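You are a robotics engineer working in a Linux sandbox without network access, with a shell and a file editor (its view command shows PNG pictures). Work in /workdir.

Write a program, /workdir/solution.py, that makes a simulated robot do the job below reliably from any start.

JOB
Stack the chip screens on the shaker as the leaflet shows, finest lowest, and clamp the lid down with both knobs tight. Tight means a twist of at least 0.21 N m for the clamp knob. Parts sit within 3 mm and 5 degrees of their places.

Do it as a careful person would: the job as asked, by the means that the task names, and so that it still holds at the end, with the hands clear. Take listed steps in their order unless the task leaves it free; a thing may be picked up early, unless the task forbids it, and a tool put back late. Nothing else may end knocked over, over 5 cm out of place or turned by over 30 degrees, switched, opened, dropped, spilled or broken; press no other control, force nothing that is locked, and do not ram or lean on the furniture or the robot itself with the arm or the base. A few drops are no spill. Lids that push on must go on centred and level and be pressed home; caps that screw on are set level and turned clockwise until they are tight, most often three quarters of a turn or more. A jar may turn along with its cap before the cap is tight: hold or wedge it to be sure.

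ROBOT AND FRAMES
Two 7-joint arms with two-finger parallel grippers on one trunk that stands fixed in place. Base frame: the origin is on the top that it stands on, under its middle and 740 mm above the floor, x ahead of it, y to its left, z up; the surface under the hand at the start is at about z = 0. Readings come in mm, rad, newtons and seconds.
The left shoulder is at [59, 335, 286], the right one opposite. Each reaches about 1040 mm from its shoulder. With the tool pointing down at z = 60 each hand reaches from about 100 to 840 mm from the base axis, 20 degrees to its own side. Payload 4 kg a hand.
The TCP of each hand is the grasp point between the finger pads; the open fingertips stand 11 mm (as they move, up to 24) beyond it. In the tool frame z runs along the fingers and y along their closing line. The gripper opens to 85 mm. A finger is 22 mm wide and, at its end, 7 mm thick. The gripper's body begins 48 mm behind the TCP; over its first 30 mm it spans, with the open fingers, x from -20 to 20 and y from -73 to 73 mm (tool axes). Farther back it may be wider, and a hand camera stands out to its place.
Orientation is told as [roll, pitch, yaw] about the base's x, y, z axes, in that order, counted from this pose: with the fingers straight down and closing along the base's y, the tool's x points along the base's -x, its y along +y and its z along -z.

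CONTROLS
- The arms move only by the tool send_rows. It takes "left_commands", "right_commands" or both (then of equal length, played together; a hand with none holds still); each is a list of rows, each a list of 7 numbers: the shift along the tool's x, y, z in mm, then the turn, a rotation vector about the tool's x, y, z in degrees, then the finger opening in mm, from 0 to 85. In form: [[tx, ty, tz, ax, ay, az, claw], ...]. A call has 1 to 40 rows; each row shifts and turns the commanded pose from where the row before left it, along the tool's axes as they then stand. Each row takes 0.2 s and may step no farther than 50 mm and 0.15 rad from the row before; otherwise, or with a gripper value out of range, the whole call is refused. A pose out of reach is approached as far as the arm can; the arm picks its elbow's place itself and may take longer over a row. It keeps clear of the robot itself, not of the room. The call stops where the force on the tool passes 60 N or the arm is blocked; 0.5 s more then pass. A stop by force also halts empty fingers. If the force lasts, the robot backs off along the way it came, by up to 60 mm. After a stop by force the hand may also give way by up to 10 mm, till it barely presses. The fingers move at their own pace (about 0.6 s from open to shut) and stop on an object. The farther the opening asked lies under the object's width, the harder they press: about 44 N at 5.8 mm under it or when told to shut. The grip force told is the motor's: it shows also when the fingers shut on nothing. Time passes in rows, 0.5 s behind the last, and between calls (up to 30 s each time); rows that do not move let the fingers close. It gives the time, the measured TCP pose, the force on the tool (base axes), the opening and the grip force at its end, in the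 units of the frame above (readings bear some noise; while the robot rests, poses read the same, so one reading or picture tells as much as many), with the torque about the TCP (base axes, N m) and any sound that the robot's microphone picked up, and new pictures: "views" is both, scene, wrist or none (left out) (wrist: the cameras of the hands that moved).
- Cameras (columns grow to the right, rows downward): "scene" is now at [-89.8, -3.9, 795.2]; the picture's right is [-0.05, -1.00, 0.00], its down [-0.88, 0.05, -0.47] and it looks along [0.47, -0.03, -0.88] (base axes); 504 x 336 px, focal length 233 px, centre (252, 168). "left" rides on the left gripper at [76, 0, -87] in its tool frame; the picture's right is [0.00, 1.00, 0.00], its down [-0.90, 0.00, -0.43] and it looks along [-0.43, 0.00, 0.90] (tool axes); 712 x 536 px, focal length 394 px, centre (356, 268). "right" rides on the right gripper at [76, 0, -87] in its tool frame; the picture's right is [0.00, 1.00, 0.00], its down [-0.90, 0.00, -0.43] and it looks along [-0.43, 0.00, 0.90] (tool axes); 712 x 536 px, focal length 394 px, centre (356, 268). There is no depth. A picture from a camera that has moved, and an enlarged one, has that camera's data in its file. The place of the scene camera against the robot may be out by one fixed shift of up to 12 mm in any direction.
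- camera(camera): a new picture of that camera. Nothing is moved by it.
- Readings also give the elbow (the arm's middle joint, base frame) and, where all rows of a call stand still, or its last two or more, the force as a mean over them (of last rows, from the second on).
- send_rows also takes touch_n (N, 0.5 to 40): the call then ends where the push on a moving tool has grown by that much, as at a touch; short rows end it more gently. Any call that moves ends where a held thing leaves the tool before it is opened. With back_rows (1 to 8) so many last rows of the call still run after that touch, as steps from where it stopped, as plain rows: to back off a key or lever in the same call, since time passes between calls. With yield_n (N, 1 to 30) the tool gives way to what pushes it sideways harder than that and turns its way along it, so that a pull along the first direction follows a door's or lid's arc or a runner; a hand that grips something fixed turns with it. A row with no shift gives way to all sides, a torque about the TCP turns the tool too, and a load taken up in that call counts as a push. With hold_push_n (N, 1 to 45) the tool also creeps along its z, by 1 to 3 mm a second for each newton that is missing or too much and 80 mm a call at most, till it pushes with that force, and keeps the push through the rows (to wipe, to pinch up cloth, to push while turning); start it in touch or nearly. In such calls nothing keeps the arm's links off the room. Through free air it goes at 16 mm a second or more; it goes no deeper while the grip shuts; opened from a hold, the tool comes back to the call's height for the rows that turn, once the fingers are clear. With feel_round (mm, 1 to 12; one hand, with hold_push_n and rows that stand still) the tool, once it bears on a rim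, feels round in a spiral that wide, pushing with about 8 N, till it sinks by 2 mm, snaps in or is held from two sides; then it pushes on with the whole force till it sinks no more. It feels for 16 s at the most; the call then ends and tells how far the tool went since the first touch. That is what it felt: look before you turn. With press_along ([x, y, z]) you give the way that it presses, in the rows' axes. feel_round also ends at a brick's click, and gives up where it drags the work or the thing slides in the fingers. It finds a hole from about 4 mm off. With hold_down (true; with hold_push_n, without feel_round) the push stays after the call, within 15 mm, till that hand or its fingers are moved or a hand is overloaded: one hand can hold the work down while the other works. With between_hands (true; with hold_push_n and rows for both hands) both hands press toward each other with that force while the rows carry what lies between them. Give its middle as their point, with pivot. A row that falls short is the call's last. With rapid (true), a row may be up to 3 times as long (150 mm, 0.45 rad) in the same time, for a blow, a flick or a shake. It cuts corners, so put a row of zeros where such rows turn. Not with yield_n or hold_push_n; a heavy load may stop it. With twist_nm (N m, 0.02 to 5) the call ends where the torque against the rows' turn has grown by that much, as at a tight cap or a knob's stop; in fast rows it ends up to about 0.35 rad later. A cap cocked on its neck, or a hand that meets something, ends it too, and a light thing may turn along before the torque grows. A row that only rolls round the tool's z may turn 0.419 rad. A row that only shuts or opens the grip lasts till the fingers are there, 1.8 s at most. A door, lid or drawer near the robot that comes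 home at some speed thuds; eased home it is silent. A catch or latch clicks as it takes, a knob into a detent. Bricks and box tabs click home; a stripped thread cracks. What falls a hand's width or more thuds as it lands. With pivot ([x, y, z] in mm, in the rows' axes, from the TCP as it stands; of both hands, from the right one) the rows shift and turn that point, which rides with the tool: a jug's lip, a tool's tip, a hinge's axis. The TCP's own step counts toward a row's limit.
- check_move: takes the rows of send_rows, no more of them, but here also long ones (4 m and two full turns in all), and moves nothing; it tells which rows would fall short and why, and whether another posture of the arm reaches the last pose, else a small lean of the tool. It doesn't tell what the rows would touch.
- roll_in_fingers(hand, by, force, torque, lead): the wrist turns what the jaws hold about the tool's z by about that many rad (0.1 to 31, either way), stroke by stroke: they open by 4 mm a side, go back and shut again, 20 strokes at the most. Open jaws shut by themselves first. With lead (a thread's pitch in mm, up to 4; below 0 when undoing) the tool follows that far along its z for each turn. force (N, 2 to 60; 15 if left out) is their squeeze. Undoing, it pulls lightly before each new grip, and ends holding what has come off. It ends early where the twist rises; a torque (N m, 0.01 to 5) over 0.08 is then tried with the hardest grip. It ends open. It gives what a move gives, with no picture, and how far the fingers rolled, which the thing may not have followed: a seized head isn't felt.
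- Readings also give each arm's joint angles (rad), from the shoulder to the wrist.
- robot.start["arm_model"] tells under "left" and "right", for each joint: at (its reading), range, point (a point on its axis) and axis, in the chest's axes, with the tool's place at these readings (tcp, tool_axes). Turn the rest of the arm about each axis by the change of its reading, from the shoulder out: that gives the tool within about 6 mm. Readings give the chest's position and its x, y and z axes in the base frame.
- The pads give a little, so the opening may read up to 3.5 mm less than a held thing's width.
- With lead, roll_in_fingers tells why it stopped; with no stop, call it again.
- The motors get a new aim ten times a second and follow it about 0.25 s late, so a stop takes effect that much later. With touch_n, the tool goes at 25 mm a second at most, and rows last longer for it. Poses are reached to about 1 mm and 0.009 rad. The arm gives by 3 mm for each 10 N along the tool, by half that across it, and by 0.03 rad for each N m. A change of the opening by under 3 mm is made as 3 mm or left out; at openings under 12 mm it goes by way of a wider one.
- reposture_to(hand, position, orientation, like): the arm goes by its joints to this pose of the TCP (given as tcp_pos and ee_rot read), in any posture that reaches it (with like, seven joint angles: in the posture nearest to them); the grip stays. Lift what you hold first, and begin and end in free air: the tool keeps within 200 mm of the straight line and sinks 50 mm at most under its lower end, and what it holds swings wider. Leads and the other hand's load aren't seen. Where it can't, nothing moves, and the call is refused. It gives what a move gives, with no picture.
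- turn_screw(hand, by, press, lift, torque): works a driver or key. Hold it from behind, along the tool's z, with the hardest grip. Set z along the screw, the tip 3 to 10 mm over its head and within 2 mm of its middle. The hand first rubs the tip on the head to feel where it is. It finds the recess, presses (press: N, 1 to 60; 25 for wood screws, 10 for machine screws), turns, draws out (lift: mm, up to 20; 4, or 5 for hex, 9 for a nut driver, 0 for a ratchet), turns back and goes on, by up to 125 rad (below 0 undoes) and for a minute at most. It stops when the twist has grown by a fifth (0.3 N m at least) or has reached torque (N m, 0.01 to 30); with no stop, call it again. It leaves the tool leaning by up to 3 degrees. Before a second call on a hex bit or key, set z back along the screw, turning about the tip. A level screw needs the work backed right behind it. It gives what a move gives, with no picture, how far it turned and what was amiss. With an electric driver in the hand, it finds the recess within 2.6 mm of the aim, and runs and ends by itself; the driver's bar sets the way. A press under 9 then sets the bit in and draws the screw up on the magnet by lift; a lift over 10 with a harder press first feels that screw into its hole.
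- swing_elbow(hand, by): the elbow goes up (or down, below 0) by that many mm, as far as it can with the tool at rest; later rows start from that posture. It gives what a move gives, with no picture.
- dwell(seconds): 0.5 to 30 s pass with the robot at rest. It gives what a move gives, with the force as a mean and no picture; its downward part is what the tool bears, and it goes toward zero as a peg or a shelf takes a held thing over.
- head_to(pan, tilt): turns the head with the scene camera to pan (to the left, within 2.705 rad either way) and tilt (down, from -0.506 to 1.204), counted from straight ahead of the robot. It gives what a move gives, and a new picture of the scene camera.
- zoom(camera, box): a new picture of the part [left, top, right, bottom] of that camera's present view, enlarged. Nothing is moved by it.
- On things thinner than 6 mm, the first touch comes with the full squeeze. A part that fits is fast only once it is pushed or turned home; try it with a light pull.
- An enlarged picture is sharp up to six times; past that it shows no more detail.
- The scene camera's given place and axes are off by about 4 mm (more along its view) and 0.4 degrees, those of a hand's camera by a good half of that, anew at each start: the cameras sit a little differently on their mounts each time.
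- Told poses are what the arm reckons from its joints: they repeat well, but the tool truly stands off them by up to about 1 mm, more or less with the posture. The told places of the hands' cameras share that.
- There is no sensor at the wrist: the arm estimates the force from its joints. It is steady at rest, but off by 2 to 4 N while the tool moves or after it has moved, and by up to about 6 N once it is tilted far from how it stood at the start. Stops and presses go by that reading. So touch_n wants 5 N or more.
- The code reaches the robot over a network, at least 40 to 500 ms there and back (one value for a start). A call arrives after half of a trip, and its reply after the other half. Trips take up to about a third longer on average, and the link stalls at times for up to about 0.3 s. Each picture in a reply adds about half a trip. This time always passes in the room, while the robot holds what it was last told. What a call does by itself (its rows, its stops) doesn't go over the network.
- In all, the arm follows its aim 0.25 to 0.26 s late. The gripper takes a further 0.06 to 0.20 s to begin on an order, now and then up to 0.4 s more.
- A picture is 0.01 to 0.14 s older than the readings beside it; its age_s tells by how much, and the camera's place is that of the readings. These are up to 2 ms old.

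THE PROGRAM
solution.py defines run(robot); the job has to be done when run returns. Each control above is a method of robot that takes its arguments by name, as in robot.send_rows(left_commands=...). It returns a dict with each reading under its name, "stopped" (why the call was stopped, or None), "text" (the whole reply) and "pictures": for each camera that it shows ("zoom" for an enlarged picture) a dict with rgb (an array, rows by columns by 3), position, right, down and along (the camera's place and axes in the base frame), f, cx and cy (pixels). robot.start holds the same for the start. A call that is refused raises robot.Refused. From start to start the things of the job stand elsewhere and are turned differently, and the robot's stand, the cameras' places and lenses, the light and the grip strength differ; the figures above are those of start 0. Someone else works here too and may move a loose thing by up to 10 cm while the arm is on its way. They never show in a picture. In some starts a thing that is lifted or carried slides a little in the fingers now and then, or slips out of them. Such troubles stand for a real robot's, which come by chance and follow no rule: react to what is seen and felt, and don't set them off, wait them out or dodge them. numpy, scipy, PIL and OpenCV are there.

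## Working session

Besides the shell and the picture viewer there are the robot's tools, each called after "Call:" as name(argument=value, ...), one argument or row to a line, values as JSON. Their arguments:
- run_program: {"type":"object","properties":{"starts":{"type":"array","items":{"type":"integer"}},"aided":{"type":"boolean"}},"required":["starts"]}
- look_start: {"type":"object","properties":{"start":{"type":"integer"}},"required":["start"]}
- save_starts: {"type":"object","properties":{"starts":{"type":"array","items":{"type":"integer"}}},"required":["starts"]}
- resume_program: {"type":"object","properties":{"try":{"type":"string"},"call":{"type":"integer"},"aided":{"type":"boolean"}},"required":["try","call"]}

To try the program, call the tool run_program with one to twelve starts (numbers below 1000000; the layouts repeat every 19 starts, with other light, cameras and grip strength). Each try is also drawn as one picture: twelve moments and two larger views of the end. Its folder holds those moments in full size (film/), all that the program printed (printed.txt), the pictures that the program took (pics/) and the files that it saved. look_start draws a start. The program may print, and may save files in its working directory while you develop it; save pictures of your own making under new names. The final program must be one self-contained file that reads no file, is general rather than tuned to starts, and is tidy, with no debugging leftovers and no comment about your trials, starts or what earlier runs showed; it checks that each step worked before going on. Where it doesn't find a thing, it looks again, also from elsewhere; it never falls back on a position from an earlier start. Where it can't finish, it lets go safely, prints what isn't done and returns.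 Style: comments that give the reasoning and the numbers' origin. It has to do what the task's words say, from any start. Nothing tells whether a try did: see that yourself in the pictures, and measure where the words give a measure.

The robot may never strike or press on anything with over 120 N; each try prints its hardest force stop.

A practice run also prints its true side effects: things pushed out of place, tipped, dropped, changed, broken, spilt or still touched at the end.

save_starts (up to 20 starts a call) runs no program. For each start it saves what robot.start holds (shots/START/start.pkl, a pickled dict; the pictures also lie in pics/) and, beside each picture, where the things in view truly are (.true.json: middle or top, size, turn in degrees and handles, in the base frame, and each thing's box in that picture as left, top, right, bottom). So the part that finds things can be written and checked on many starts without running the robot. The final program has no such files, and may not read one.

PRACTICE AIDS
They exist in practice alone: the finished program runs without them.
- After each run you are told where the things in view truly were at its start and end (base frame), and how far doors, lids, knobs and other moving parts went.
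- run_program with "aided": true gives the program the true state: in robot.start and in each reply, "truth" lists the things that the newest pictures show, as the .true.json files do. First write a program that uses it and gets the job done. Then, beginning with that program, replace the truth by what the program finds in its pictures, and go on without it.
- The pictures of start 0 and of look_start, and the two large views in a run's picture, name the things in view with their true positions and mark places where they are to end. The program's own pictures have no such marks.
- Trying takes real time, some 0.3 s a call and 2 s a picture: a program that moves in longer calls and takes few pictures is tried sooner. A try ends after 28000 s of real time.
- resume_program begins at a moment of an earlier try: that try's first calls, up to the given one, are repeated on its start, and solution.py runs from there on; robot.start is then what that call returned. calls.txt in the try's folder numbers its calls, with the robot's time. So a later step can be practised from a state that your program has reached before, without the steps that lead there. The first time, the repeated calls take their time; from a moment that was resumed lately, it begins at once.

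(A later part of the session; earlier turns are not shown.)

```bash
cd /workdir; cat src/5_planner.py; sed -n 76,200p src/2_vision.py
```

```text
# ---------------------------------------------------------------- planning moves

HOVER = 110.0                     # from here a grasp is looked at before the hand goes in
CARRY_LEVELS = (58, 140, 262)     # of a load's underside: just over the deck, between, over the rods
TRAVEL_LEVELS = (110, 210, 310)   # of an empty hand's TCP; the last clears rods and leaflet
LEANS = (0, 0.15, 0.3, 0.45, 0.6, 0.75)   # close to its shoulder an arm only reaches in aslant


def backed(tool, by):
    return tool @ pose((0, 0, -by))


def bulk(opening, kind=None, grip=None):
    """Spheres in the tool's frame for the hand and what it holds."""
    spheres = [WRIST_SPHERES, gripper_spheres(opening)]
    if kind:
        points = carried(grip, kind.outline[::1 + len(kind.outline) // 90])
        spheres.append(np.column_stack([points, np.zeros(len(points))]))
    return np.vstack(spheres)


@functools.cache
def grasps(kind, lean):
    """Poses of the tool in a part's frame; a leaning one is raised to keep its tips as high."""
    grasp, tip, tools = kind.grasp, fingertip(kind.grasp.width), []
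    slides = grasp.slides if lean else (0,)
    for yaw, offset, slide, side in itertools.product(grasp.yaws, grasp.offsets, slides, {-lean, lean}):
        tool = (pose(yaw=math.radians(yaw)) @ tool_pose((slide, 0, 0), 0, side)
                @ pose((4 * np.sign(side), offset, 7 - tip)))
        lowest = carried(tool, [(-11, 0, tip), (11, 0, tip)])[:, 2].min()
        tools.append(raised(tool, grasp.height - tip - lowest))
    return tools


def ways(start, end, level, shoulder):
    """Paths from start to end, shortest first: up to the level, across while turning, then in.

    Some come in sideways from a point short of the end, and rise only there.  One draws
    back toward the shoulder as it rises, since an outstretched arm cannot go straight up.
    """
    first, last = (np.append(frame[:2, 3], max(level, frame[2, 3])) for frame in (start, end))
    low = min(first[2], last[2])
    tracks = [([first, last], [])]
    for distance, bearing in itertools.product((110, 165), np.radians((0, 25, -25, 60, -60, 90, -90))):
        via = np.append(last[:2] - distance * np.array([math.cos(bearing), math.sin(bearing)]), low)
        inward = [np.append(via[:2], last[2]), last]
        tracks += [([first, via], inward), ([first, np.array([via[0], first[1], low]), via], inward)]
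    tracks.sort(key=lambda track: np.linalg.norm(np.diff(track[0] + track[1], axis=0)[:, :2], axis=1).sum())
    tracks.append(([first + 0.2 * (shoulder - first) * (1, 1, 0), last], []))
    short = wrapped(heading(end) - heading(start))
    for turn in (short, short - math.copysign(TURN, short)):
        tipping = rotation_vector(start[:3, :3].T @ rotation([0, 0, -turn]) @ end[:3, :3])
        for across, inward in tracks:
            # Three poses to a leg keep each turn under half a circle.
            legs = [np.linspace(a, b, 4)[1:] for a, b in zip(across, across[1:])]
            points = np.vstack([across[0], *legs])
            covered = np.cumsum(np.append(0, np.linalg.norm(np.diff(points, axis=0), axis=1) + 0.01))
            axes = [rotation([0, 0, turn * share]) @ start[:3, :3] @ rotation(tipping * share)
                    for share in covered / covered[-1]]
            yield [start, *(pose(point, axes=turned) for point, turned in zip(points, axes)),
                   *(pose(point, axes=end[:3, :3]) for point in inward), end]


@dataclass
class Plan:
    hand: Hand
    start: np.ndarray   # the part's pose at the start
    grasp: np.ndarray   # the tool's pose in the part's frame
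    goal: np.ndarray    # the part's pose at the end


class Planner:
    """Checks an arm's moves against the world, with the other arm at rest."""

    def __init__(self, world, left, right):
        self.world, self.left, self.right = world, left, right
        self.other = {}    # for each hand, the other arm's bulk
        self.barred = []   # poses of the tool in which a grasp has failed
        self.choose_rests()

    def choose_rests(self):
        """A hand rests drawn back, high, and as far out as the table is known to go."""
        for hand, other, edge in ((self.left, self.right, self.world.left),
                                  (self.right, self.left, self.world.right)):
            outward = math.copysign(1, edge)
            hand.rest = tool_pose((250, outward * min(abs(edge) - 130, 600), 440), -QUARTER * outward)
            self.other[other] = hand.spheres(hand.chain.upright(hand.rest))

    # ---- room for the hand and the arm

    def gap(self, hand, spheres, skip=None):
        """The least distance from the spheres to anything else; 25 mm less to the other arm."""
        if np.min(spheres[:, 2] - spheres[:, 3]) < 0:
            return -1.0
        other = self.other[hand]
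        near = spheres[np.abs(spheres[:, 1] - other[:, 1].mean()) < 330]
        between = cdist(near[:, :3], other[:, :3]) - near[:, 3:] - other[:, 3] - 25
        return min(self.world.clearance(spheres, skip), between.min(initial=math.inf))

    def room(self, hand, path, spheres, skip=None):
        """The least gap round the hand along a path."""
        poses = [path[0]] + in_steps(path, 12)
        return self.gap(hand, np.vstack([placed_spheres(frame, spheres) for frame in poses]), skip)

    def posture(self, hand, tool):
        """Joints for a pose, with the elbow up or as little aside as the trunk asks; or None."""
        for swivel in (0, 0.25, -0.25, 0.5, -0.5):
            joints = hand.chain.upright(tool, swivel)
            if joints is None and swivel == 0:
                break
            if joints is not None and self.gap(hand, hand.chain.link_spheres(joints)) > 25:
                return joints
        return None

    def postures(self, hand, joints, path):
        """The joints at the end of a path, or None if the arm cannot follow it freely."""
        links = []
        for frame in in_steps(path, 40):
            joints = hand.chain.reach(joints, frame)
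            if not hand.chain.allowed(joints):
                return None
            links.append(hand.chain.link_spheres(joints))
        return joints if self.gap(hand, np.vstack(links)) > 10 else None

    # ---- paths

    def route(self, hand, joints, start, end, spheres, levels, ending, skip=None):
        """A free path at the lowest level that has one, or None.

        ending tells whether the joints that a path ends in will do.
        """
        margin = min(12, *(self.room(hand, [frame], spheres, skip) - 1 for frame in (start, end)))
        for level in levels:
            paths = ways(start, end, level, hand.chain.shoulder)
            if skip is None:   # an empty hand may have to leave a corner the way that it came in
                paths = itertools.chain(paths, (path[::-1] for path in ways(end, start, level, hand.chain.shoulder)))
            for path in paths:
                if self.room(hand, path, spheres, skip) >= margin:
                    last = self.postures(hand, joints, path)
                    if last is not None and ending(last):
                        return path
        return None

    def empty_route(self, hand, joints, start, end, spheres, like=None):
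        """A path for an empty hand, or None.  With like, the elbow ends as in those joints."""
        def ending(last):
            return like is None or math.dist(hand.chain.elbow(last), hand.chain.elbow(like)) < 90

        return self.route(hand, joints, start, end, spheres, TRAVEL_LEVELS, ending)

    def staging(self, hand, near, swivel=0.0):
        """A high pose toward this one in which the tool is free to spin round, and its joints."""
        shoulder = hand.chain.shoulder[:2]
        line = near[:2, 3] - shoulder
        x, y = shoulder + line * np.clip(np.linalg.norm(line), 300, 480) / np.linalg.norm(line)
        y = np.clip(y, self.world.right + 130, self.world.left - 130)
        for turn in (0, 0.4, -0.4):
            stage = tool_pose((max(x, 220), y, 370), heading(near) + turn)
            joints = hand.chain.upright(stage, swivel)
            if joints is not None:
                return stage, joints
        raise Setback(f"the {hand.side} arm has no room to turn")

    def way_up(self, hand, spheres):
        """A path for an empty hand to where it can spin round.  There always is a last resort."""
        above = self.staging(hand, hand.now)[0]
        path = self.empty_route(hand, hand.joints, hand.now, above, spheres)
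        # Close to the trunk the spheres may forbid what the robot itself allows.
        roomy = (way for level in TRAVEL_LEVELS for way in ways(hand.now, above, level, hand.chain.shoulder)
                 if self.room(hand, way, spheres) > 5 and hand.can_follow(way[1:]))
        return path or next(roomy, [hand.now, at_height(hand.now, above[2, 3])])

    @staticmethod
    def headroom(goal):
        """How far above its goal a part is free of what it goes into or onto."""
        if goal[2, 3] < DECK / 2:
            return CARRY_LEVELS[0]
        return SKIRT + 14 if goal[2, 3] < BAR_Z - 15 else max(ROD_TOP + 12 - goal[2, 3], 0)

    def carry_route(self, hand, joints, start, thing, grip, goal, levels=CARRY_LEVELS):
        """A path for a held part to just over its goal, as low as can be: it may slip."""
        tool = goal @ inverse(grip)
        end = raised(tool, self.headroom(goal))

        def ending(last):
            return self.postures(hand, last, [end, tool]) is not None

        return self.route(hand, joints, start, end, bulk(thing.kind.grasp.width, thing.kind, grip),
                          np.add(levels, tool[2, 3] - goal[2, 3]), ending, thing)

    def whole_route(self, thing, plan, joints, levels=CARRY_LEVELS):
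        """A plan's path from hovering over the part in these joints to its goal, or None."""
        tool = plan.start @ plan.grasp
        path = [backed(tool, HOVER), tool, raised(tool, CARRY_LEVELS[0])]
        joints = self.postures(plan.hand, joints, path)
        if joints is None:
            return None
        carry = self.carry_route(plan.hand, joints, path[-1], thing, inverse(plan.grasp), plan.goal, levels)
        return carry and [tool, *carry, plan.goal @ plan.grasp]

    # ---- grasps and places

    def stance(self, hand, tool, opening, back, skip, least_room=4):
        """A score for going straight in to a tool pose from so far back, or None."""
        path = [backed(tool, back), tool]
        joints = self.posture(hand, tool)
        if joints is None or self.posture(hand, path[0]) is None:
            return None
        room = self.room(hand, path, bulk(opening), skip)
        if room < least_room:
            return None
        # Room round the hand counts most, then room in the wrist's and the elbow's ranges.
        return min(room, 20) - 6 * max(abs(joints[6]) - 1.8, 0) - 20 * max(joints[3] - 2.2, 0)

    def takes(self, hand, thing, where, lean, back, known):
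        """The scores, by their numbers, of the grasps that work with the thing at this pose."""
        scores = {}
        for number, grasp in enumerate(grasps(thing.kind, lean)):
            tool = where @ grasp
            key = (back, *np.round(np.append(tool[:3, 3], tool[:3, :3] * 20)))
            if key not in known:
                known[key] = self.stance(hand, tool, thing.kind.grasp.opening, back, thing)
            if known[key] is not None:
                scores[number] = known[key]
        return scores

    def shut_in_later(self, thing):
        """Whether the stack, by the time that a part is due, would leave no steep grasp 8 mm of room."""
        later = copy.copy(self)
        world = later.world = copy.copy(self.world)
        world.things = [Thing(kind, world.shaker.pose @ pose((0, y, z)))
                        for kind, y, z in PLACES[:self.world.things.index(thing)]]
        return apart(thing.pose, world.shaker.pose) < 220 and not any(
            later.stance(hand, thing.pose @ grasp, thing.kind.grasp.opening, HOVER, thing, 8) is not None
            for lean in LEANS[:3] for hand in (self.right, self.left) for grasp in grasps(thing.kind, lean))

    def transfer(self, hand, thing, start, lean, goals):
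        """The best way for a hand to bring a thing to one of the goals (rank, pose), or None."""
        tools, known, options = grasps(thing.kind, lean), {}, []
        takes = {number: score for number, score in self.takes(hand, thing, start, lean, HOVER, known).items()
                 if not any(alike(start @ tools[number], other, 25, 0.3) for other in self.barred)}
        for rank, goal in goals if takes else ():
            turn = abs(wrapped(heading(goal) - heading(start)))
            options += [(takes[number] + score + rank - 2 * turn, Plan(hand, start, tools[number], goal))
                        for number, score in self.takes(hand, thing, goal, lean, 40, known).items()
                        if number in takes]
        plans = [plan for _, plan in sorted(options, key=lambda option: -option[0])]
        # Neighbours in the list are much alike, so a few are tried from all over its better half.
        for level, plan in itertools.product(CARRY_LEVELS, plans[::1 + len(plans) // 16][:8]):
            if self.whole_route(thing, plan, self.posture(hand, backed(start @ plan.grasp, HOVER)), [level]):
                return plan
        return None

    def free_spots(self, thing, near):
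        """Bare places within the right hand's reach: roomy, well in reach and near a pose first."""
        radius, spots = thing.kind.radius, []
        for x, y in itertools.product(range(130, 620, 20), range(-800, 480, 20)):
            reach, spot = math.dist((x, y), self.right.chain.shoulder[:2]), pose((x, y, 0))
            if 290 < reach < 740 and self.world.seen_share(spot[:2, 3], radius + 10) > 0.95:
                room = self.world.clearance(np.array([(x, y, 0, radius)]), thing)
                if room > 12:
                    awkward = max(abs(reach - 500) - 130, 0)
                    spots.append((min(room, 50) - apart(spot, near) / 8 - awkward / 3, spot))
        found = []
        for _, spot in sorted(spots, key=lambda spot: -spot[0]):
            if all(apart(spot, other) > 55 for other in found):
                found.append(spot)
        return found

    def layings(self, thing):
        """For each free spot, best first, the poses that a thing may be put down in there."""
        for spot in self.free_spots(thing, thing.pose):
            goals = [pose(spot[:3, 3], heading(thing.pose) + turn) for turn in np.radians((0, 60, -60, 120, -120))]
            yield [goal for goal in goals if not any(alike(goal, bad, 50, 0.6) for bad in thing.bad_spots)]

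    def way_down(self, hand):
        """A path for a held part to just over a free spot, or None."""
        thing = hand.load
        for goal in itertools.chain(*self.layings(thing)):
            if self.stance(hand, goal @ inverse(hand.grip), thing.kind.grasp.opening, 40, thing) is not None:
                path = self.carry_route(hand, hand.joints, hand.now, thing, hand.grip, goal)
                if path and hand.can_follow(path[1:]):
                    return path
        return None

    def stopovers(self, thing, places):
        """Poses on the table (rank, pose) with a grasp that also suits one of the thing's places."""
        known, goals = {}, []
        useful = set().union(*(self.takes(self.right, thing, place, 0, 40, known) for _, place in places))
        for order, layings in enumerate(self.layings(thing)):
            for goal in layings:
                scores = self.takes(self.right, thing, goal, 0, HOVER, known)
                best = sorted(scores[number] for number in useful & set(scores))[-3:]
                if best and best[-1] > 2:
                    goals.append((np.mean(best) + len(best) - 2 * order, goal))
            if len(goals) > 25:
                break
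        return goals

    def relay(self, thing, places):
        """A plan to put a thing where the right hand can bring it to its place from, or None."""
        goals = self.stopovers(thing, places)
        for lean, hand in itertools.product(LEANS, (self.right, self.left)):
            while plan := self.transfer(hand, thing, thing.pose, lean, goals):
                if self.transfer(self.right, thing, plan.goal, 0, places):
                    return plan
                goals = [(rank, goal) for rank, goal in goals if apart(goal, plan.goal) > 1]
        return None
            return 1 - self.colour("teal")
        # Grey things are 0.2 cooler and 0.04 less green than the beige table.
        hues = {"red": (208, 24, 0.6), "orange": (176, 18, 0.6), "yellow": (157, 17, 0.6),
                "green": (66, 32, 0.3), "blue": (-14, 24, 0.5), "teal": (14, 26, 0.24)}
        if name in hues:
            hue, spread, strength = hues[name]
            off = np.abs(wrapped(np.degrees(np.arctan2(green + 0.04, cool - 0.2)) - hue, 360))
            return (ramp(off, spread + 4, spread - 4)
                    * ramp(np.hypot(cool - 0.2, green + 0.04), 0.75 * strength, 1.1 * strength))
        neutral = (ramp(cool, 0.04, 0.09) * ramp(cool, 0.48, 0.38)
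                   * ramp(np.abs(green + 0.04), 0.16, 0.10))
        if name == "black":   # the chroma of very dark pixels is mostly noise
            very_dark = ramp(light, -1.1, -1.4) * ramp(np.hypot(cool - 0.2, green), 0.6, 0.4)
            return np.maximum(neutral * ramp(light, -0.3, -0.5), very_dark)
        darkest = {"grey": -1.1, "metal": -0.9, "paper": -0.15}[name]
        return neutral * ramp(light, darkest - 0.3, darkest + 0.1)

    def project(self, points):
        """Pixels and depths of base-frame points."""
        local = (points - self.frame[:3, 3]) @ self.frame[:3, :3]
        depth = np.maximum(local[..., 2], 5.0)
        return self.centre + self.focal * local[..., :2] / depth[..., None], depth

    def at(self, image, pixels):
        """Values at a two-dimensional array of pixels; 0 outside the picture."""
        pixels = np.clip(pixels, -9, 9000).astype(np.float32)
        return cv2.remap(image, pixels[..., 0], pixels[..., 1], cv2.INTER_LINEAR)

    def on(self, image, points):
        return self.at(image, self.project(points)[0][None])[0]

    def hide(self, spheres):
        """Mark what these spheres (rows of x, y, z, radius) cover as not to be seen."""
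        for *centre, radius in spheres:
            sight = np.array(centre) - self.frame[:3, 3]
            distance = np.linalg.norm(sight)
            if sight @ self.frame[:3, 2] < 0.3 * distance or distance < radius + 5:
                continue
            across = np.linalg.svd(sight[None])[2][1:]
            rim = centre + circle(radius / math.sqrt(1 - (radius / distance) ** 2), 0, 14)[:, :2] @ across
            cv2.fillConvexPoly(self.clear, self.project(rim)[0].clip(-4e3, 4e3).astype(np.int32), 0)

    def from_above(self, image, z):
        """The picture as a map of the level plane at height z."""
        axes, origin = self.frame[:3, :3], self.frame[:3, 3]
        lens = np.array([[self.focal, 0, self.centre[0]], [0, self.focal, self.centre[1]], [0, 0, 1]])
        plane = axes.T @ np.array([[1, 0, -origin[0]], [0, 1, -origin[1]], [0, 0, z - origin[2]]])
        # Rays flatter than 20 degrees show the table too coarsely, or not at all.
        rows, columns = np.ogrid[:MAP_SHAPE[0], :MAP_SHAPE[1]]
        x, y = MAP_ORIGIN[0] + CELL * rows - origin[0], MAP_ORIGIN[1] + CELL * columns - origin[1]
        steep = x ** 2 + y ** 2 < (2.7 * (origin[2] - z)) ** 2
        ahead = x * plane[2, 0] + y * plane[2, 1] + axes[2, 2] * (z - origin[2]) > 0
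        return (steep & ahead) * cv2.warpPerspective(
            image, lens @ plane @ MAP_TO_BASE, MAP_SHAPE[::-1],
            flags=cv2.INTER_LINEAR | cv2.WARP_INVERSE_MAP)


# ---------------------------------------------------------------- fitting outlines

def silhouette(picture, points):
    """Points spread along the outline of a convex body, their pixels and outward normals."""
    pixels = picture.project(points)[0]
    order = cv2.convexHull(pixels.astype(np.float32), returnPoints=False)[:, 0]
    after = np.roll(order, -1)
    sides = pixels[after] - pixels[order]
    lengths = np.linalg.norm(sides, axis=1) + 1e-9
    ends = np.cumsum(lengths)
    count = int(np.clip(ends[-1] / 3, 16, 240))
    along = (np.arange(count) + 0.5) * ends[-1] / count
    side = np.searchsorted(ends, along)
    share = 1 - (ends[side] - along) / lengths[side]
    spots = points[order[side]] + share[:, None] * (points[after[side]] - points[order[side]])
    seen = picture.project(spots)[0]
    normals = sides[side, ::-1] * (1, -1) / lengths[side, None]
    normals *= np.sign(np.sum(normals * (seen - seen.mean(0))))
    return spots, seen, normals


def find_edges(picture, colour, pixels, normals, reach):
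    """Look along each normal for the step out of the colour (with None, for any step).

    The colour tells which step is meant, the plain contrast tells just where it lies.
    Gives the offsets in pixels, where one was found, and where the view was clear.
    """
    steps = np.arange(-reach - 2.5, reach + 2.6, 0.5)
    lines = pixels[:, None] + steps[None, :, None] * normals[:, None]
    rgb = picture.at(picture.rgb, lines)
    clear = picture.at(picture.clear, lines) > 0.99
    contrast = np.linalg.norm(rgb[:, 6:-4] - rgb[:, 4:-6], axis=2)
    leaves = 1.0 * clear[:, :-10] * clear[:, 10:]
    if colour:
        member = picture.at(picture.colour(colour), lines)
        leaves *= np.clip(member[:, :-10] - member[:, 10:], 0, 1)
    steps = steps[5:-5]
    score = np.sqrt(contrast) * leaves * (1 - 0.3 * np.abs(steps) / reach)
    row, best = np.arange(len(pixels))[:, None], score.argmax(1)[:, None]
    found = (leaves[row, best] > 0.3) & (contrast[row, best] > (4 if colour else 9))
    close = np.clip(best + np.arange(-3, 4), 1, len(steps) - 2)
    peak = close[row, contrast[row, close].argmax(1)[:, None]]
    before, here, after = (contrast[row, peak + k] for k in (-1, 0, 1))
    between = np.clip((before - after) / np.minimum(before - 2 * here + after, -1e-6) / 2, -1, 1)
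    middle = clear.shape[1] // 2
    return (steps[peak] + between / 2)[:, 0], found[:, 0], clear[:, middle - 5] & clear[:, middle + 5]


class Edges:
    """What a picture shows along the outlines of a part at a given pose."""

    def __init__(self, picture, kind, where, reach):
        """reach: how far to look to either side, in mm (2.5 pixels at the least)."""
        lines = [silhouette(picture, carried(where, points)) for points in (kind.outline, *kind.holes)]
        self.spots, self.pixels, self.normals = map(np.concatenate, zip(*lines))
        self.picture, self.depth = picture, picture.project(self.spots)[1]
        self.scale = picture.focal / np.median(self.depth)   # pixels to the mm
        self.window = max(2.5, round(reach * self.scale))
        colours = [kind.colour] + [None] * len(kind.holes)
        seen = [find_edges(picture, colour, *line[1:], self.window) for colour, line in zip(colours, lines)]
        self.offsets, self.found, self.clear = map(np.concatenate, zip(*seen))
        self.outer = np.arange(len(self.spots)) < len(lines[0][0])
        # Edges at a part's top are crisp; those at its foot are blurred by its shadow.
        self.blur = 1 + 1.5 * ramp(carried(inverse(where), self.spots)[:, 2] / kind.height, 0.8, 0.3)

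    def equations(self, about):
        """A row for each edge found: how it moves along its normal with a small shift and turn
        of the part about a frame (6 numbers), its offset, its blur and the window's width."""
```

```bash
cd /workdir; sed -n 262,305p src/6_job.py; for s in 112 113 121; do echo "=== $s"; grep -n -B12 -A8 "does not seem to sit" runs/025_start$s/log.txt | cut -c1-220; done
```

```text
        except Setback:
            if thing.pose is not None and apart(thing.pose, plan.start) < 15:
                self.planner.barred.append(plan.start @ plan.grasp)
            raise
        hand.load, hand.depth, thing.state = thing, None, "held"
        hand.grip = hand.taken = inverse(hand.now) @ thing.pose
        hand.set_opening(0)
        self.measure_grip(hand)
        hand.go(raised(hand.now, CARRY_LEVELS[0]), pace=15)
        self.measure_grip(hand)

    def measure_grip(self, hand):
        """Fit the held part's pose in the fingers: as it was, slid along them, or swung between the pads.

        A picture tells depth to 3 mm only, but a change of depth to 0.5 mm.  So the first
        one is taken before the part is lifted, and later ones are compared with it.
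        """
        self.check_hold(hand)
        thing, picture, pads = hand.load, self.picture(hand), hand.now @ pose((0, 0, 17))

        def fitted(start, slide, swing):
            freedom = (3 + slide / 2, 3, slide, 0.003 + swing / 10, 0.003 + swing, 0.05)
            return fit_outline([picture], thing.kind, start, freedom, pads, 12 if swing else 5)

        slid = fitted(thing.pose, 6, 0)
        swung = max((fitted(pads @ pose(axes=rotation((0, swing, 0))) @ inverse(pads) @ thing.pose, 10, 0.3)
                     for swing in (0, -0.25, 0.25)), key=lambda fit: fit.merit)
        has_swung = swung.support > 0.7 and swung.merit > slid.merit + 0.15
        depth = (inverse(hand.now) @ (swung if has_swung else slid).pose)[2, 3]
        was = hand.depth  # DEBUG
        if has_swung or hand.depth is None:
            hand.depth = depth
        elif slid.support > 0.7 and abs(depth - hand.depth) > 1.3:
            thing.pose, hand.depth = shifted(thing.pose, hand.now[:3, 2] * (depth - hand.depth)), depth
        fit = swung if has_swung else fitted(thing.pose, 0, 0)
        print("   grip", thing.kind.name, hand.side[0], hand.width, "depth %.1f" % (depth - (hand.grip[2, 3] if was is None else was)), "SWUNG" if has_swung else "SLID" if was not in (None, hand.depth) else "", *["| %s %s s%.2f v%.2f e%.2f" % (((inverse(hand.now) @ f.pose)[:3, 3] - hand.grip[:3, 3]).round(1), np.degrees(rotation_vector(inverse(hand.now) @ f.pose @ inverse(hand.grip))).round(1), f.support, f.in_view, f.error) for f in (fit, slid, swung)])  # DEBUG
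        # What was known stands against a poor picture, and against the left camera's own error.
        if fit.support > 0.5 and not (hand is self.left and alike(fit.pose, thing.pose, 8, 0.1)):
            turn = mesh_turn(picture, fit.pose) if thing.kind.labelled else None
            thing.pose = fit.pose @ pose(yaw=turn or 0)
        hand.grip = inverse(hand.now) @ thing.pose

    def carry(self, hand, goal):
        path = self.planner.carry_route(hand, hand.joints, hand.now, hand.load, hand.grip, goal)
=== 112
8-[47 98]    inspect catch pan [1.2 0.5 2.6] [ 0.1 -0.2  0. ] s0.77 v0.90 e0.09
9-[60 133]    relay blue screen right 0.0 [ 125. -661.] [ 130. -720.]
10-[72 155]    grip blue screen r 4.1 depth -2.7  | [-0.8 -4.8 -0.1] [ 0.1 -0.  -0.5] s0.27 v0.35 e0.26 | [ 0.1 -0.1 -2.7] [-0.  -0.   0.5] s0.46 v0.36 e0.15 | [ 0.3  0.1 -3. ] [-0.2  0.3  0.5] s0.47 v0.36 e0.13
11-[74 157]    grip blue screen r 4.1 depth -0.1  | [-0.8 -5.  -0.1] [ 0.1 -0.  -0.5] s0.28 v0.35 e0.26 | [ 0.1 -0.1 -2.8] [-0.  -0.   0.8] s0.50 v0.36 e0.06 | [-0.   0.2 -3.1] [-0.5 -0.3  0.7] s0.52 v0.36 e0.05
12-[81 164]    grip blue screen r 4.1 depth 0.1  | [-0.8 -4.7 -0.1] [ 0.1 -0.  -0.3] s0.28 v0.35 e0.22 | [ 0.1 -0.1 -2.6] [-0.  -0.   0.7] s0.48 v0.36 e0.05 | [ 0.2 -0.  -2.8] [-0.1  0.1  1.3] s0.49 v0.36 e0.04
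13-[86 172]    set down blue screen [0 0] -0.1 [ 0.3 -0.1] [ 0.5 -1.4  1.3]
14-[95 189] fit blue screen [ 132.9 -719.7] -84 [ 0. -1. -1. -1.] tool yaw 21 105
15-[107 211]    grip blue screen r 4.1 depth -2.7  | [-0.2  1.8 -0.2] [-0.2 -0.   0.2] s0.84 v0.38 e0.24 | [ 0.1  0.1 -2.7] [0.  0.  0.3] s0.95 v0.36 e0.11 | [ 0.3 -0.2 -3.3] [ 0.3  0.4 -0.6] s0.94 v0.36 e0.08
16-[109 213]    grip blue screen r 4.1 depth 0.3  | [-0.3  2.1 -0. ] [-0.  -0.   0.1] s0.60 v0.36 e0.30 | [ 0.5 -1.8 -2.2] [0. 0. 0.] s1.00 v0.36 e0.05 | [ 0.7 -2.1 -2.8] [0.5 0.2 0.6] s1.00 v0.37 e0.04
17-[114 223]    grip blue screen r 4.1 depth 0.3  | [ 0.6 -0.2 -0. ] [-0.   0.  -0.3] s0.59 v0.37 e0.30 | [ 1.4 -4.1 -2.2] [ 0. -0. -0.] s1.00 v0.37 e0.09 | [ 1.5 -4.5 -2.7] [0.5 0.1 0.2] s1.00 v0.37 e0.06
18-[119 230]    set down blue screen [0 0] 0.3 [-1.  -0.2] [-0.3 -0.7  2.2]
19-[122 234]    inspect blue screen [ 2.9 -0.3  2.9] [-0.5 -0.3  0.3] s1.00 v0.90 e0.11
20:[122 234] Setback: the blue screen does not seem to sit right
21-[129 252]    located blue screen [ 417.  -384.7   69.3] tilt 0.2 yaw 1 3
22-[135 270]    located blue screen [ 417.1 -384.7   69.8] tilt 0.2 yaw 1 3
23-[141 288] fit green screen [ 336.1 -193. ] -4 [ 1. -5.  0.  0.] tool yaw -109 -105
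24-[155 320]    grip green screen r 4.1 depth -2.0  | [-0.2 -2.7 -0. ] [ 0.  -0.  -0.1] s0.39 v0.35 e0.38 | [ 0.5  0.8 -2. ] [-0.  -0.  -0.2] s0.72 v0.36 e0.09 | [ 0.4  1.  -2.1] [-0.4 -0.2  0.4] s0.72 v0.36 e0.09
25-[157 322]    grip green screen r 4.1 depth 0.2  | [ 0.4 -0.2 -0. ] [ 0.  -0.  -0.2] s0.68 v0.36 e0.18 | [ 0.6  0.9 -1.8] [-0.  -0.  -0.4] s0.78 v0.35 e0.05 | [ 0.3  1.1 -1.6] [-0.3 -0.5  1.2] s0.78 v0.36 e0.06
26-[164 333]    grip green screen r 4.1 depth -0.1  | [-0.2 -0.2 -0.1] [ 0.  -0.  -0.4] s0.92 v0.36 e0.26 | [ 0.   1.3 -2. ] [-0.  -0.  -0.4] s1.00 v0.35 e0.12 | [-0.2  1.4 -1.7] [-0.3 -0.6 -1.1] s1.00 v0.36 e0.14
27-[169 341]    set down green screen [0 0] 0.3 [0.6 0.4] [ 1.  -0.7  2. ]
28-[172 345]    inspect green screen [ 1.7 -0.   2.3] [ 0.  -0.1  0.1] s1.00 v0.90 e0.15
=== 113
31-[183 325] fit yellow screen [ 437.5 -464.4] 5 [ 1.  0.  0. -5.] tool yaw -100 -105
32-[195 341]    grip yellow screen r 4.0 depth 1.2  | [ 2.3 -1.8  0.4] [ 0.4  0.1 -0.9] s1.00 v0.40 e0.09 | [ 2.2 -1.1  1.2] [ 0.  -0.  -0.5] s1.00 v0.41 e0.04 | [ 2.1 -1.1  1.3] [ 0.1 -0.2 -0.6] s1.00 v0.40 e0.03
33-[197 343]    grip yellow screen r 4.0 depth -0.7  | [0.1 0.3 0. ] [ 0.  -0.  -0.2] s1.00 v0.40 e0.04 | [0.1 0.3 0. ] [-0.   0.  -0.5] s1.00 v0.40 e0.05 | [-0.   0.4  0.3] [-0.2 -0.2 -0.6] s1.00 v0.40 e0.05
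34-[204 355]    grip yellow screen r 4.0 depth 1.1  | [ 1.1 -2.3  0.2] [ 0.2  0.  -0.6] s0.75 v0.42 e0.34 | [0.4 0.4 1.9] [ 0.  -0.   0.1] s1.00 v0.42 e0.17 | [-0.   0.1  1.9] [ 0.5 -0.8  0.1] s1.00 v0.42 e0.14
35-[209 362]    set down yellow screen [0 0] 3.5 [-0.7  0.7] [-0.2  0.4 -0.2]
36-[212 366]    inspect yellow screen [ 1.7 -1.8  0.2] [-0.3  0.4 -0.7] s1.00 v0.91 e0.13
37-[216 378] fit red screen [128.3 173.3] 79 [ 1. -2. -1.  0.] tool yaw -161 120
38-[228 394]    grip red screen r 3.6 depth 0.1  | [1.5 0.  0. ] [-0.   0.   0.8] s1.00 v0.40 e0.04 | [ 1.5 -0.   0.1] [ 0.  -0.   0.7] s1.00 v0.40 e0.04 | [ 1.4 -0.2  0.4] [ 0.3 -0.2  0.6] s1.00 v0.40 e0.04
39-[230 396]    grip red screen r 3.6 depth 0.5  | [-0.2  0.2  0.2] [-0.2  0.1 -0.1] s0.99 v0.40 e0.05 | [-0.3 -0.1  0.5] [ 0.  -0.  -0.2] s0.99 v0.40 e0.03 | [-0.4 -0.2  0.8] [ 0.1 -0.3 -0.2] s1.00 v0.40 e0.06
40-[237 407]    grip red screen r 3.6 depth 0.8  | [-0.2  1.5  0.1] [-0.1  0.  -0.1] s1.00 v0.39 e0.18 | [-0.4  0.7  0.6] [-0.  -0.  -0.3] s1.00 v0.39 e0.12 | [-0.6  0.5  1. ] [ 0.2 -0.3 -0.2] s1.00 v0.40 e0.12
41-[242 415]    set down red screen [0 0] 1.7 [ 1.1 -0. ] [-0.1  2.   1. ]
42-[245 419]    inspect red screen [0.1 3.4 4. ] [5.8 1.3 0.5] s1.00 v0.90 e0.13
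43:[245 419] Setback: the red screen does not seem to sit right
44-[252 438]    located red screen [413.7 -81.  156. ] tilt 5.6 yaw 1 3
45-[258 456]    located red screen [413.7 -81.1 155.9] tilt 6.4 yaw 1 3
46-[262 466] fit red screen [413.7 -81.1] 1 [ 1.  0. -1. -2.] tool yaw -134 -135
47-[274 482]    grip red screen r 3.2 depth 0.4  | [ 1.3 -1.8  0.1] [ 0.1  0.1 -0.6] s1.00 v0.40 e0.11 | [ 1.2 -1.5  0.4] [-0.   0.   0.4] s1.00 v0.40 e0.09 | [ 1.3 -0.8  1. ] [-1.   0.3  0.2] s1.00 v0.40 e0.07
48-[276 484]    grip red screen r 3.2 depth 1.5 SLID | [0.  0.4 1.6] [0.1 0.  0.4] s1.00 v0.41 e0.11 | [-0.   0.6  1.8] [-0.  0.  1.] s1.00 v0.40 e0.11 | [0.1 0.7 1.8] [-0.3  0.3  0.6] s1.00 v0.40 e0.10
49-[283 491]    grip red screen r 3.2 depth 0.1  | [ 0.2 -0.1  0.1] [0.1 0.  0.3] s0.99 v0.41 e0.12 | [0.2 0.1 0.3] [-0.   0.   0.7] s0.99 v0.41 e0.12 | [0.3 0.2 0.4] [-0.1  0.1  0.4] s0.99 v0.41 e0.11
50-[288 498]    set down red screen [0 0] 4.6 [-0.2  0.2] [0.9 3.2 1.1]
51-[290 500]    grip red screen r 3.2 depth 4.8 SLID | [ 0.4 -0.3  4.9] [ 0.1 -0.  -0.2] s0.92 v0.45 e0.10 | [ 0.4 -0.3  4.9] [ 0.  -0.   0.2] s0.92 v0.45 e0.10 | [ 0.2 -0.2  5.1] [ 0.1 -0.3  0.7] s0.92 v0.45 e0.10
=== 121
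29-[161 283]    grip green screen r 4.0 depth 0.3  | [-0.1  0.1  0.2] [0.2 0.1 0.1] s0.68 v0.39 e0.05 | [-0.2  0.4  0.5] [ 0.  0. -0.] s0.69 v0.39 e0.03 | [-0.   0.2  0.2] [ 0.2  0.3 -0.1] s0.69 v0.39 e0.03
30-[168 294]    grip green screen r 4.0 depth 0.5  | [ 1.1 -1.2  0.2] [ 0.2  0.1 -0.7] s1.00 v0.38 e0.07 | [ 1.  -0.9  0.5] [ 0.  -0.  -0.6] s1.00 v0.38 e0.08 | [ 1.  -0.9  0.5] [-0.   0.  -0.8] s1.00 v0.38 e0.07
31-[170 298]    set down green screen [0 0] 1.3 [0.2 0.2] [-2.1  1.4  0.8]
32-[173 301]    inspect green screen [ 0.3 -0.5  0.9] [-0.2 -0.3 -0. ] s1.00 v0.90 e0.13
33-[173 301] fit yellow screen [ 373.7 -579.3] 41 [1. 0. 0. 0.] tool yaw 146 105
34-[185 321]    grip yellow screen r 4.0 depth 2.3  | [ 0.6 -2.   0. ] [ 0.   0.  -0.5] s0.55 v0.40 e0.34 | [-0.3  1.8  2.3] [ 0.  -0.   0.1] s0.98 v0.40 e0.15 | [-0.1  0.5  0.5] [ 1.8  0.2 -0.4] s0.99 v0.40 e0.07
35-[187 323]    grip yellow screen r 4.0 depth 0.4  | [-0.1 -0.7  0. ] [ 0.   0.  -0.3] s0.48 v0.40 e0.31 | [-1.   3.7  2.6] [ 0.  -0.  -0.4] s1.00 v0.40 e0.13 | [-0.9  2.5  0.9] [ 1.9  0.1 -0.2] s1.00 v0.40 e0.05
36-[194 335]    grip yellow screen r 4.0 depth -2.3 SLID | [ 0.2 -1.4 -2.2] [ 0.   0.  -0.5] s0.62 v0.38 e0.36 | [-0.6  2.4 -0. ] [ 0.  -0.  -0.2] s0.99 v0.38 e0.10 | [-0.7  2.  -0.4] [ 0.7 -0.1  0.2] s1.00 v0.38 e0.09
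37-[199 342]    set down yellow screen [0 0] 5.4 [0.7 0.6] [-3.1  0.8  2.7]
38-[201 343]    grip yellow screen r 4.0 depth -0.2  | [-0.3  0.5  0. ] [ 0.   0.  -0.5] s0.63 v0.38 e0.31 | [-1.   3.9  2. ] [ 0. -0.  0.] s1.00 v0.38 e0.08 | [-1.2  3.6  1.7] [ 0.6 -0.3 -0.3] s1.00 v0.38 e0.05
39-[206 349]    set down yellow screen [0 0] 2.3 [0.3 0.2] [-3.5  0.4  2.4]
40-[209 353]    inspect yellow screen [-3.2 -0.3  1.1] [-0.2 -0.2 -0.5] s1.00 v0.90 e0.08
41:[209 353] Setback: the yellow screen does not seem to sit right
42-[216 369]    located yellow screen [ 412.9 -186.4  124.6] tilt 0.8 yaw 0 3
43-[222 385]    located yellow screen [ 413.1 -186.4  124.9] tilt 0.4 yaw -1 3
44-[226 396] fit yellow screen [ 413.1 -186.4] -1 [ 1. -1. -1. -1.] tool yaw -106 -105
45-[238 410]    grip yellow screen r 4.0 depth -0.1  | [-0.1  0.9 -0.1] [ 0.1 -0.   0.1] s0.96 v0.38 e0.12 | [-0.1  1.  -0.1] [0.  0.  0.2] s0.96 v0.38 e0.11 | [-0.1  0.8  0. ] [ 0.3  0.1 -0. ] s0.97 v0.38 e0.11
46-[240 412]    grip yellow screen r 4.0 depth 1.5 SLID | [-0.2 -0.2  1.5] [ 0.  -0.  -0.2] s1.00 v0.39 e0.11 | [-0.2 -0.1  1.4] [-0.  -0.  -0.2] s1.00 v0.39 e0.11 | [-0.1  0.2  0.8] [-0.6  0.1 -0.3] s0.99 v0.38 e0.12
47-[243 413]    grip yellow screen r 4.0 depth -0.3  | [ 0.5 -0.3 -0.1] [ 0.1 -0.   0.2] s0.99 v0.40 e0.11 | [ 0.6 -0.  -0.3] [-0.  -0.   0.4] s1.00 v0.40 e0.12 | [ 0.7  0.3 -0.9] [-0.6  0.2 -0.3] s1.00 v0.39 e0.10
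48-[246 418]    set down yellow screen [0 0] 8.0 [ 0.8 -0. ] [-1.8  0.7  0.9]
49-[248 419]    grip yellow screen r 4.0 depth 0.2  | [-0.3  0.4  0.1] [-0.1  0.  -0.4] s0.99 v0.39 e0.10 | [-0.3  0.3  0.3] [-0.  -0.  -0.3] s0.99 v0.39 e0.11 | [-0.3  0.8 -0.4] [-0.7  0.  -0.4] s0.98 v0.39 e0.08
```

```bash
cd /workdir; ls runs/025_start112; for s in 112 113 114 115 116 117 118 119 121 122; do echo "=== $s"; grep -h "calibrated" runs/025_start$s/log.txt | cut -c1-200; grep -h "inspect" runs/025_start$s/log.txt | grep -v knob | sed 's/.*inspect//' | cut -c1-90; done
```

```text
calls.txt
film
film.png
log.txt
pics
printed.txt
solution.py
=== 112
[9 34] calibrated [0.07 3.75 1.4 ] [ 2.3  1.  -0.2] 1.0111 [ 414.97 -384.89] 0.0064 0.27 4
 catch pan [1.2 0.5 2.6] [ 0.1 -0.2  0. ] s0.77 v0.90 e0.09
 blue screen [ 2.9 -0.3  2.9] [-0.5 -0.3  0.3] s1.00 v0.90 e0.11
 green screen [ 1.7 -0.   2.3] [ 0.  -0.1  0.1] s1.00 v0.90 e0.15
 yellow screen [1.4 0.9 2.9] [ 0.2 -0.2 -0.1] s0.99 v0.90 e0.13
 red screen [-1.8  0.7  2.2] [-0.3  0.3  0.7] s1.00 v0.90 e0.14
 lid [ 0.1 -0.1  1.5] [-0.2  0.1  0. ] s0.99 v0.88 e0.10
 clamp bar [-0.5 -0.7  0.5] [-0.2  0.1 -0.2] s0.89 v1.00 e0.20
 washer [-0.3  0.1 -0.1] [-0. -0.  0.] s0.90 v1.00 e0.15
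 washer [ 0.9 -0.5 -0.4] [-0.   0.1  0. ] s0.75 v1.00 e0.15
=== 113
[13 41] calibrated [ 0.2  -2.77  3.95] [-7.8  2.9 -2.5] 0.9949 [413.53 -84.25] 0.0051 0.28 6
 catch pan [ 0.1 -0.2 -0.1] [-0.3 -0.3  0. ] s0.92 v0.90 e0.08
 blue screen [-0.2 -0.7  0.3] [-0.3  0.2 -0.4] s0.96 v0.90 e0.15
 green screen [-0.4 -0.1 -0.4] [-0.4  0.   0.2] s0.95 v0.91 e0.17
 yellow screen [ 1.7 -1.8  0.2] [-0.3  0.4 -0.7] s1.00 v0.91 e0.13
 red screen [0.1 3.4 4. ] [5.8 1.3 0.5] s1.00 v0.90 e0.13
 red screen [-1.1 -1.2 -0. ] [-0.3  0.8 -0.3] s1.00 v0.90 e0.19
 lid [-0.4  0.2 -0. ] [ 0.2  0.5 -0. ] s0.95 v0.92 e0.18
 clamp bar [-0.6 -0.9 -1.3] [-0.2 -0.1  0. ] s0.83 v1.00 e0.23
 washer [ 0.3 -0.7 -2.4] [-0.  0.  0.] s0.89 v1.00 e0.07
 washer [ 0.4 -0.5 -1.7] [-0.   0.2 -0. ] s0.79 v1.00 e0.18
=== 114
[13 35] calibrated [0.56 0.6  3.96] [2.1 5.  5.3] 1.0036 [414.97 -34.16] 0.0021 0.19 6
 catch pan [0.3 0.2 1.4] [-0.  -0.1  0. ] s0.98 v0.90 e0.07
 blue screen [2.1 0.7 1.5] [ 0.  -0.2  0.1] s0.98 v0.89 e0.11
 green screen [-1.1 -0.6  1.2] [-0.  -0.   0.1] s0.99 v0.90 e0.13
 yellow screen [-0.   0.3  1.3] [ 0.2 -0.1 -0.2] s1.00 v0.89 e0.07
 red screen [-0.1  0.1  0.9] [ 0. -0.  0.] s1.00 v0.90 e0.10
 lid [ 0.  -0.6  1.1] [-0.1  0.1 -0. ] s0.97 v0.90 e0.09
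 clamp bar [ 0.2 -0.4 -0.4] [-0.1 -0.1 -0.2] s0.93 v1.00 e0.18
 washer [-0.2 -0.2 -0.5] [-0.1  0.2 -0. ] s0.88 v1.00 e0.15
 washer [-0.2  0.1  0.1] [-0.  -0.1 -0. ] s0.88 v1.00 e0.15
=== 115
[11 36] calibrated [-2.17  3.2  -4.27] [ 0.2 -1.5 -5. ] 1.0018 [ 416.33 -184.72] -0.0001 0.22 5
 catch pan [-0.6 -0.   1.4] [-0.   0.2  0. ] s0.59 v0.90 e0.09
 blue screen [-0.2 -0.2  0.7] [-0.1  0.   0.2] s0.92 v0.90 e0.15
 green screen [-0.3 -0.8  0.9] [-0.1  0.1 -0.2] s0.88 v0.90 e0.14
 yellow screen [1.2 0.8 0.8] [ 0.1  0.1 -0.1] s1.00 v0.90 e0.10
 red screen [-0.6 -0.8  0.8] [ 0.2 -0.  -0.1] s0.99 v0.90 e0.19
 lid [0.9 1.1 0.3] [ 0.2 -0.1 -0. ] s0.99 v0.91 e0.15
 clamp bar [-0.3 -0.6 -0.3] [ 0.5 -0.7  0.2] s0.87 v1.00 e0.22
 washer [ 0.1 -0.2 -1.1] [0.  0.2 0. ] s0.89 v1.00 e0.13
 washer [ 0.2 -0.5 -1. ] [-0.   0.2  0. ] s0.91 v1.00 e0.20
=== 116
[13 41] calibrated [ 1.21  3.28 -3.8 ] [-1.4 -1.1  2.7] 1.0049 [415.84 -85.55] -0.0049 0.23 6
 catch pan [ 0.  -0.2  1.5] [-0.1  0.  -0. ] s0.97 v0.90 e0.11
 blue screen [0.7 0.3 1.5] [ 0.1 -0.  -0.1] s0.96 v0.90 e0.14
 green screen [-0.2  0.3  1. ] [-0.  -0.  -0.5] s0.99 v0.89 e0.12
 yellow screen [-0.7 -0.5  1.3] [-0.3  0.5 -0.5] s0.99 v0.90 e0.11
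 red screen [-0.  -0.4  0.9] [ 0.  -0.1 -0.1] s0.95 v0.90 e0.19
 lid [-0.   1.5  0.8] [ 0.  0. -0.] s0.96 v0.90 e0.14
 clamp bar [-0.  -1.1  0.3] [-0.2  0.3  0.1] s0.85 v1.00 e0.22
 washer [ 0.1 -0.1 -0.9] [-0.   0.1 -0. ] s0.87 v1.00 e0.16
 washer [ 0.  -0.1 -1. ] [-0.   0.1  0. ] s0.79 v1.00 e0.18
=== 117
[14 36] calibrated [ 0.64 -2.16  3.81] [-0.2  0.7  1.4] 0.9978 [415.15  14.96] 0.0021 0.27 6
 catch pan [-0.2  0.4  0.7] [-0.1 -0.   0. ] s0.97 v0.90 e0.10
 blue screen [ 0.2 -0.1  0.6] [-0.1  0.   0.4] s0.97 v0.90 e0.12
 green screen [ 0.3 -0.3  0.3] [-0.1 -0.1 -0.2] s0.99 v0.90 e0.14
 yellow screen [ 0.5 -0.8  0.4] [-0.3  0.1  0.2] s0.98 v0.90 e0.09
 red screen [-0.5 -0.4  0.2] [ 0.1  0.1 -0.5] s1.00 v0.90 e0.17
 lid [-0.3  0.4  0.6] [-0.   0.1  0. ] s0.99 v0.92 e0.13
 clamp bar [ 0.6 -0.4 -1.1] [-0.5 -0.4 -0.1] s0.85 v1.00 e0.20
 washer [-0.1 -0.7 -0.9] [-0.1 -0.   0. ] s0.94 v1.00 e0.14
 washer [-0.1 -0.2 -0.6] [-0.  -0.1  0. ] s0.85 v1.00 e0.14
=== 118
[14 35] calibrated [-1.04 -0.58 -5.04] [ 1.   0.4 -4.8] 0.9963 [414.39  15.3 ] 0.0001 0.24 6
 catch pan [-0.5  0.8  0.4] [-0.1  0.  -0. ] s0.98 v0.90 e0.09
 blue screen [0.5 0.5 0.3] [-0.2  0.1  0.4] s0.97 v0.90 e0.13
 green screen [-1.1 -0.   0. ] [-0.2  0.1  0.3] s1.00 v0.90 e0.13
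 yellow screen [0.8 0.4 0.5] [ 0.3 -0.1  0.1] s1.00 v0.90 e0.09
 red screen [0.2 0.7 0.2] [0.3 0.2 0.1] s0.99 v0.90 e0.14
 lid [-0.2  0.   0.4] [ 0.1  0.2 -0. ] s0.98 v0.90 e0.13
 clamp bar [-0.  -0.5 -1. ] [ 0.  -0.1  0.3] s0.86 v1.00 e0.19
 washer [ 0.3 -0.9 -0.6] [-0.1  0.   0. ] s0.98 v1.00 e0.13
 washer [-0.1 -0.3  0. ] [-0.   0.2 -0. ] s0.91 v1.00 e0.21
=== 119
[14 40] calibrated [-1.2  -2.08  2.71] [ 0.6 -6.4 -1.1] 0.9969 [415.25  14.83] 0.0044 0.22 6
 catch pan [0.2 0.2 0.4] [-0.2 -0.1 -0. ] s0.98 v0.90 e0.10
 blue screen [1.1 0.1 0.1] [-0.3 -0.1  0. ] s0.97 v0.90 e0.15
 green screen [0.8 0.5 0.1] [-0.1 -0.1 -0.1] s0.93 v0.90 e0.12
 yellow screen [1.7 0.2 0.3] [-0.1 -0.1 -0.2] s0.95 v0.90 e0.13
 red screen [-0.1  0.4 -0.3] [ 0.1 -0.  -0.3] s1.00 v0.90 e0.13
 lid [ 0.1  0.1 -0.1] [ 0.  -0.1  0. ] s0.97 v0.91 e0.11
 clamp bar [-1.  -0.6 -1.8] [-0.5 -0.2 -0.2] s0.82 v1.00 e0.18
 washer [-0.1 -0.7 -1.5] [-0. -0.  0.] s0.94 v1.00 e0.09
 washer [ 0.1 -0.7 -1.4] [0.  0.1 0. ] s0.88 v1.00 e0.16
=== 121
[11 36] calibrated [1.22 2.97 1.72] [ 0.4 -9.   1.9] 1.0035 [ 415.9  -186.05] -0.0068 0.21 5
 catch pan [-0.4  0.2  1.3] [ 0. -0. -0.] s0.98 v0.89 e0.10
 blue screen [ 1.1 -0.7  1.1] [-0.2 -0.3 -0.1] s0.99 v0.90 e0.08
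 green screen [ 0.3 -0.5  0.9] [-0.2 -0.3 -0. ] s1.00 v0.90 e0.13
 yellow screen [-3.2 -0.3  1.1] [-0.2 -0.2 -0.5] s1.00 v0.90 e0.08
 yellow screen [-0.5 -0.4  1.1] [ 0.1 -0.1 -0. ] s1.00 v0.90 e0.11
 red screen [0.5 0.8 1. ] [-0.3 -0.1 -0.1] s1.00 v0.89 e0.10
 lid [-0.6  0.1  0.8] [-0.  -0.2 -0. ] s0.99 v0.90 e0.08
 clamp bar [ 0.7 -0.5 -0.5] [ 0.  -0.3 -0.1] s0.93 v1.00 e0.17
 washer [0.1 0.1 0.4] [ 0.   0.1 -0. ] s0.92 v1.00 e0.11
 washer [-0.3  0.3 -0.5] [-0.  0.  0.] s0.88 v1.00 e0.16
=== 122
[9 35] calibrated [ 0.12 -1.12 -4.  ] [-0.2 -2.6 -1.2] 1.0005 [ 365.08 -334.54] 0.0003 0.24 4
 catch pan [ 0.  -0.7  0.8] [-0.   0.1  0. ] s0.79 v0.90 e0.08
 blue screen [-0.4 -0.6  0.5] [-0.  -0.  -0.1] s0.99 v0.90 e0.13
 green screen [-0.3  0.1  0.6] [ 0.  -0.1 -0.1] s1.00 v0.90 e0.11
 yellow screen [0.1 0.3 0.6] [-0.1 -0.3 -1. ] s0.99 v0.90 e0.11
 red screen [0.4 0.8 0.3] [-0.1 -0.  -0. ] s0.99 v0.90 e0.11
 lid [ 0.2 -0.2  0.2] [-0.  0.  0.] s0.91 v0.90 e0.10
 clamp bar [ 0.2 -0.4 -1.3] [-0.6  0.1 -0.1] s0.92 v1.00 e0.20
 washer [-0.4  0.4 -1.2] [ 0.1 -0.1  0. ] s0.78 v1.00 e0.14
 washer [ 0.4  0.2 -0.7] [-0.   0.1 -0. ] s0.85 v1.00 e0.17
```

```bash
cd /workdir; cat runs/025_start112/printed.txt | tail -40; ls dev; cat dev/tail.py; cat dev/replay.py | head -60
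```

```text
F 35.0 cpu 146 mem 250; 3 notes: Setback: the blue screen does not seem to sit right | Setback: the grip on the knob reads 0.0 mm | The knobs withstand a twist of about 0.37 N m.
base.py
dims.py
ed.py
exp_twist.py
exp_weak.py
fake.py
lg.sh
lib.py
many.sh
mont.py
replay.py
setup.py
tail.py
vis.py


import builtins, time, traceback, pickle, resource
_run, _state = run, {"t": 0, "n": 0}
def print(*a):
    with open("log.txt", "a") as f:
        builtins.print("[%d %.0f]" % (_state["n"], _state["t"]), *a, file=f)
    if str(a[0]).startswith(("Setback", "Not", "The", "Another")):
        _state.setdefault("notes", []).append(" ".join(map(str, a))[:90])
class _Spy:
    def __init__(s, robot): s.robot, s.start, s.Refused = robot, robot.start, robot.Refused
    def __getattr__(s, name):
        def call(**k):
            o = getattr(s.robot, name)(**k)
            _state["n"] += 1
            if "t" in o: _state["t"] = o["t"]
            if o.get("stopped") and "as much as was asked" not in o["stopped"]: print("   stop:", name, o["stopped"])
            if name == "check_move" and any("short" in k for k in o): print("   check:", o["text"][:300])
            for line in o.get("text", "").split("\n"):
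                if any(w in line.lower() for w in ("sound", "hear", "micro", "thud", "crack", "click")): print("   SOUND", line)
            if name == "send_rows" and 30 < o["right_gripper_width"] < 35: _state["F"] = o["right_finger_force"]
            return o
        return call
def run(robot):
    t0 = time.time()
    try:
        _run(_Spy(robot))
    except Exception:
        print(traceback.format_exc()); builtins.print(traceback.format_exc()[-600:])
    notes = _state.get("notes", [])
    builtins.print("F", _state.get("F"), "cpu %.0f mem %d;" % (time.process_time(), resource.getrusage(0).ru_maxrss / 1000), len(notes), "notes:", " | ".join(notes[:3] + notes[3:][-1:]))
import sys,re,os;sys.path.insert(0,'/workdir/dev')
from lib import *
def truth(s):
    seen={}
    for c in('scene','left','right'):
        for t in json.load(open(f'/workdir/shots/{s%19}/pics/000_{c}.true.json'))['things']: seen[(t['name'],round(t['centre'][0]),round(t['centre'][1]))]=t
    return list(seen.values())
def lens_of(run):
    l=[l for l in open(run+'/log.txt') if 'calibrated' in l][-1];a=[np.array(x.split(),float) for x in re.findall(r'\[([^\]]*)\]',l)]
    return Lens(pose(a[1],axes=rotation(a[2]/1000)),float(re.search(r'\] (\d\.\d+) \[',l).group(1)))
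def pics(run):
    L={'right':lens_of(run),'left':Lens()}
    for f in sorted(glob.glob(run+'/pics/*.png'),key=lambda f:int(os.path.basename(f).split('_')[0])):
        side=f.split('_')[-1][:-4]
        if side not in L: continue
        p=Picture(raw(f[:-4]),L[side]);L[side].tint=p.tint;p.tool=p.told@inverse(CAM_IN_TOOL);p.name=os.path.basename(f)[:-4];p.side=side
        for w in(85,45,20): p.hide(placed_spheres(p.tool,gripper_spheres(w)+(0,0,0,2))) if w==85 or p.tool[2,3]<125 else 0
        yield p
```

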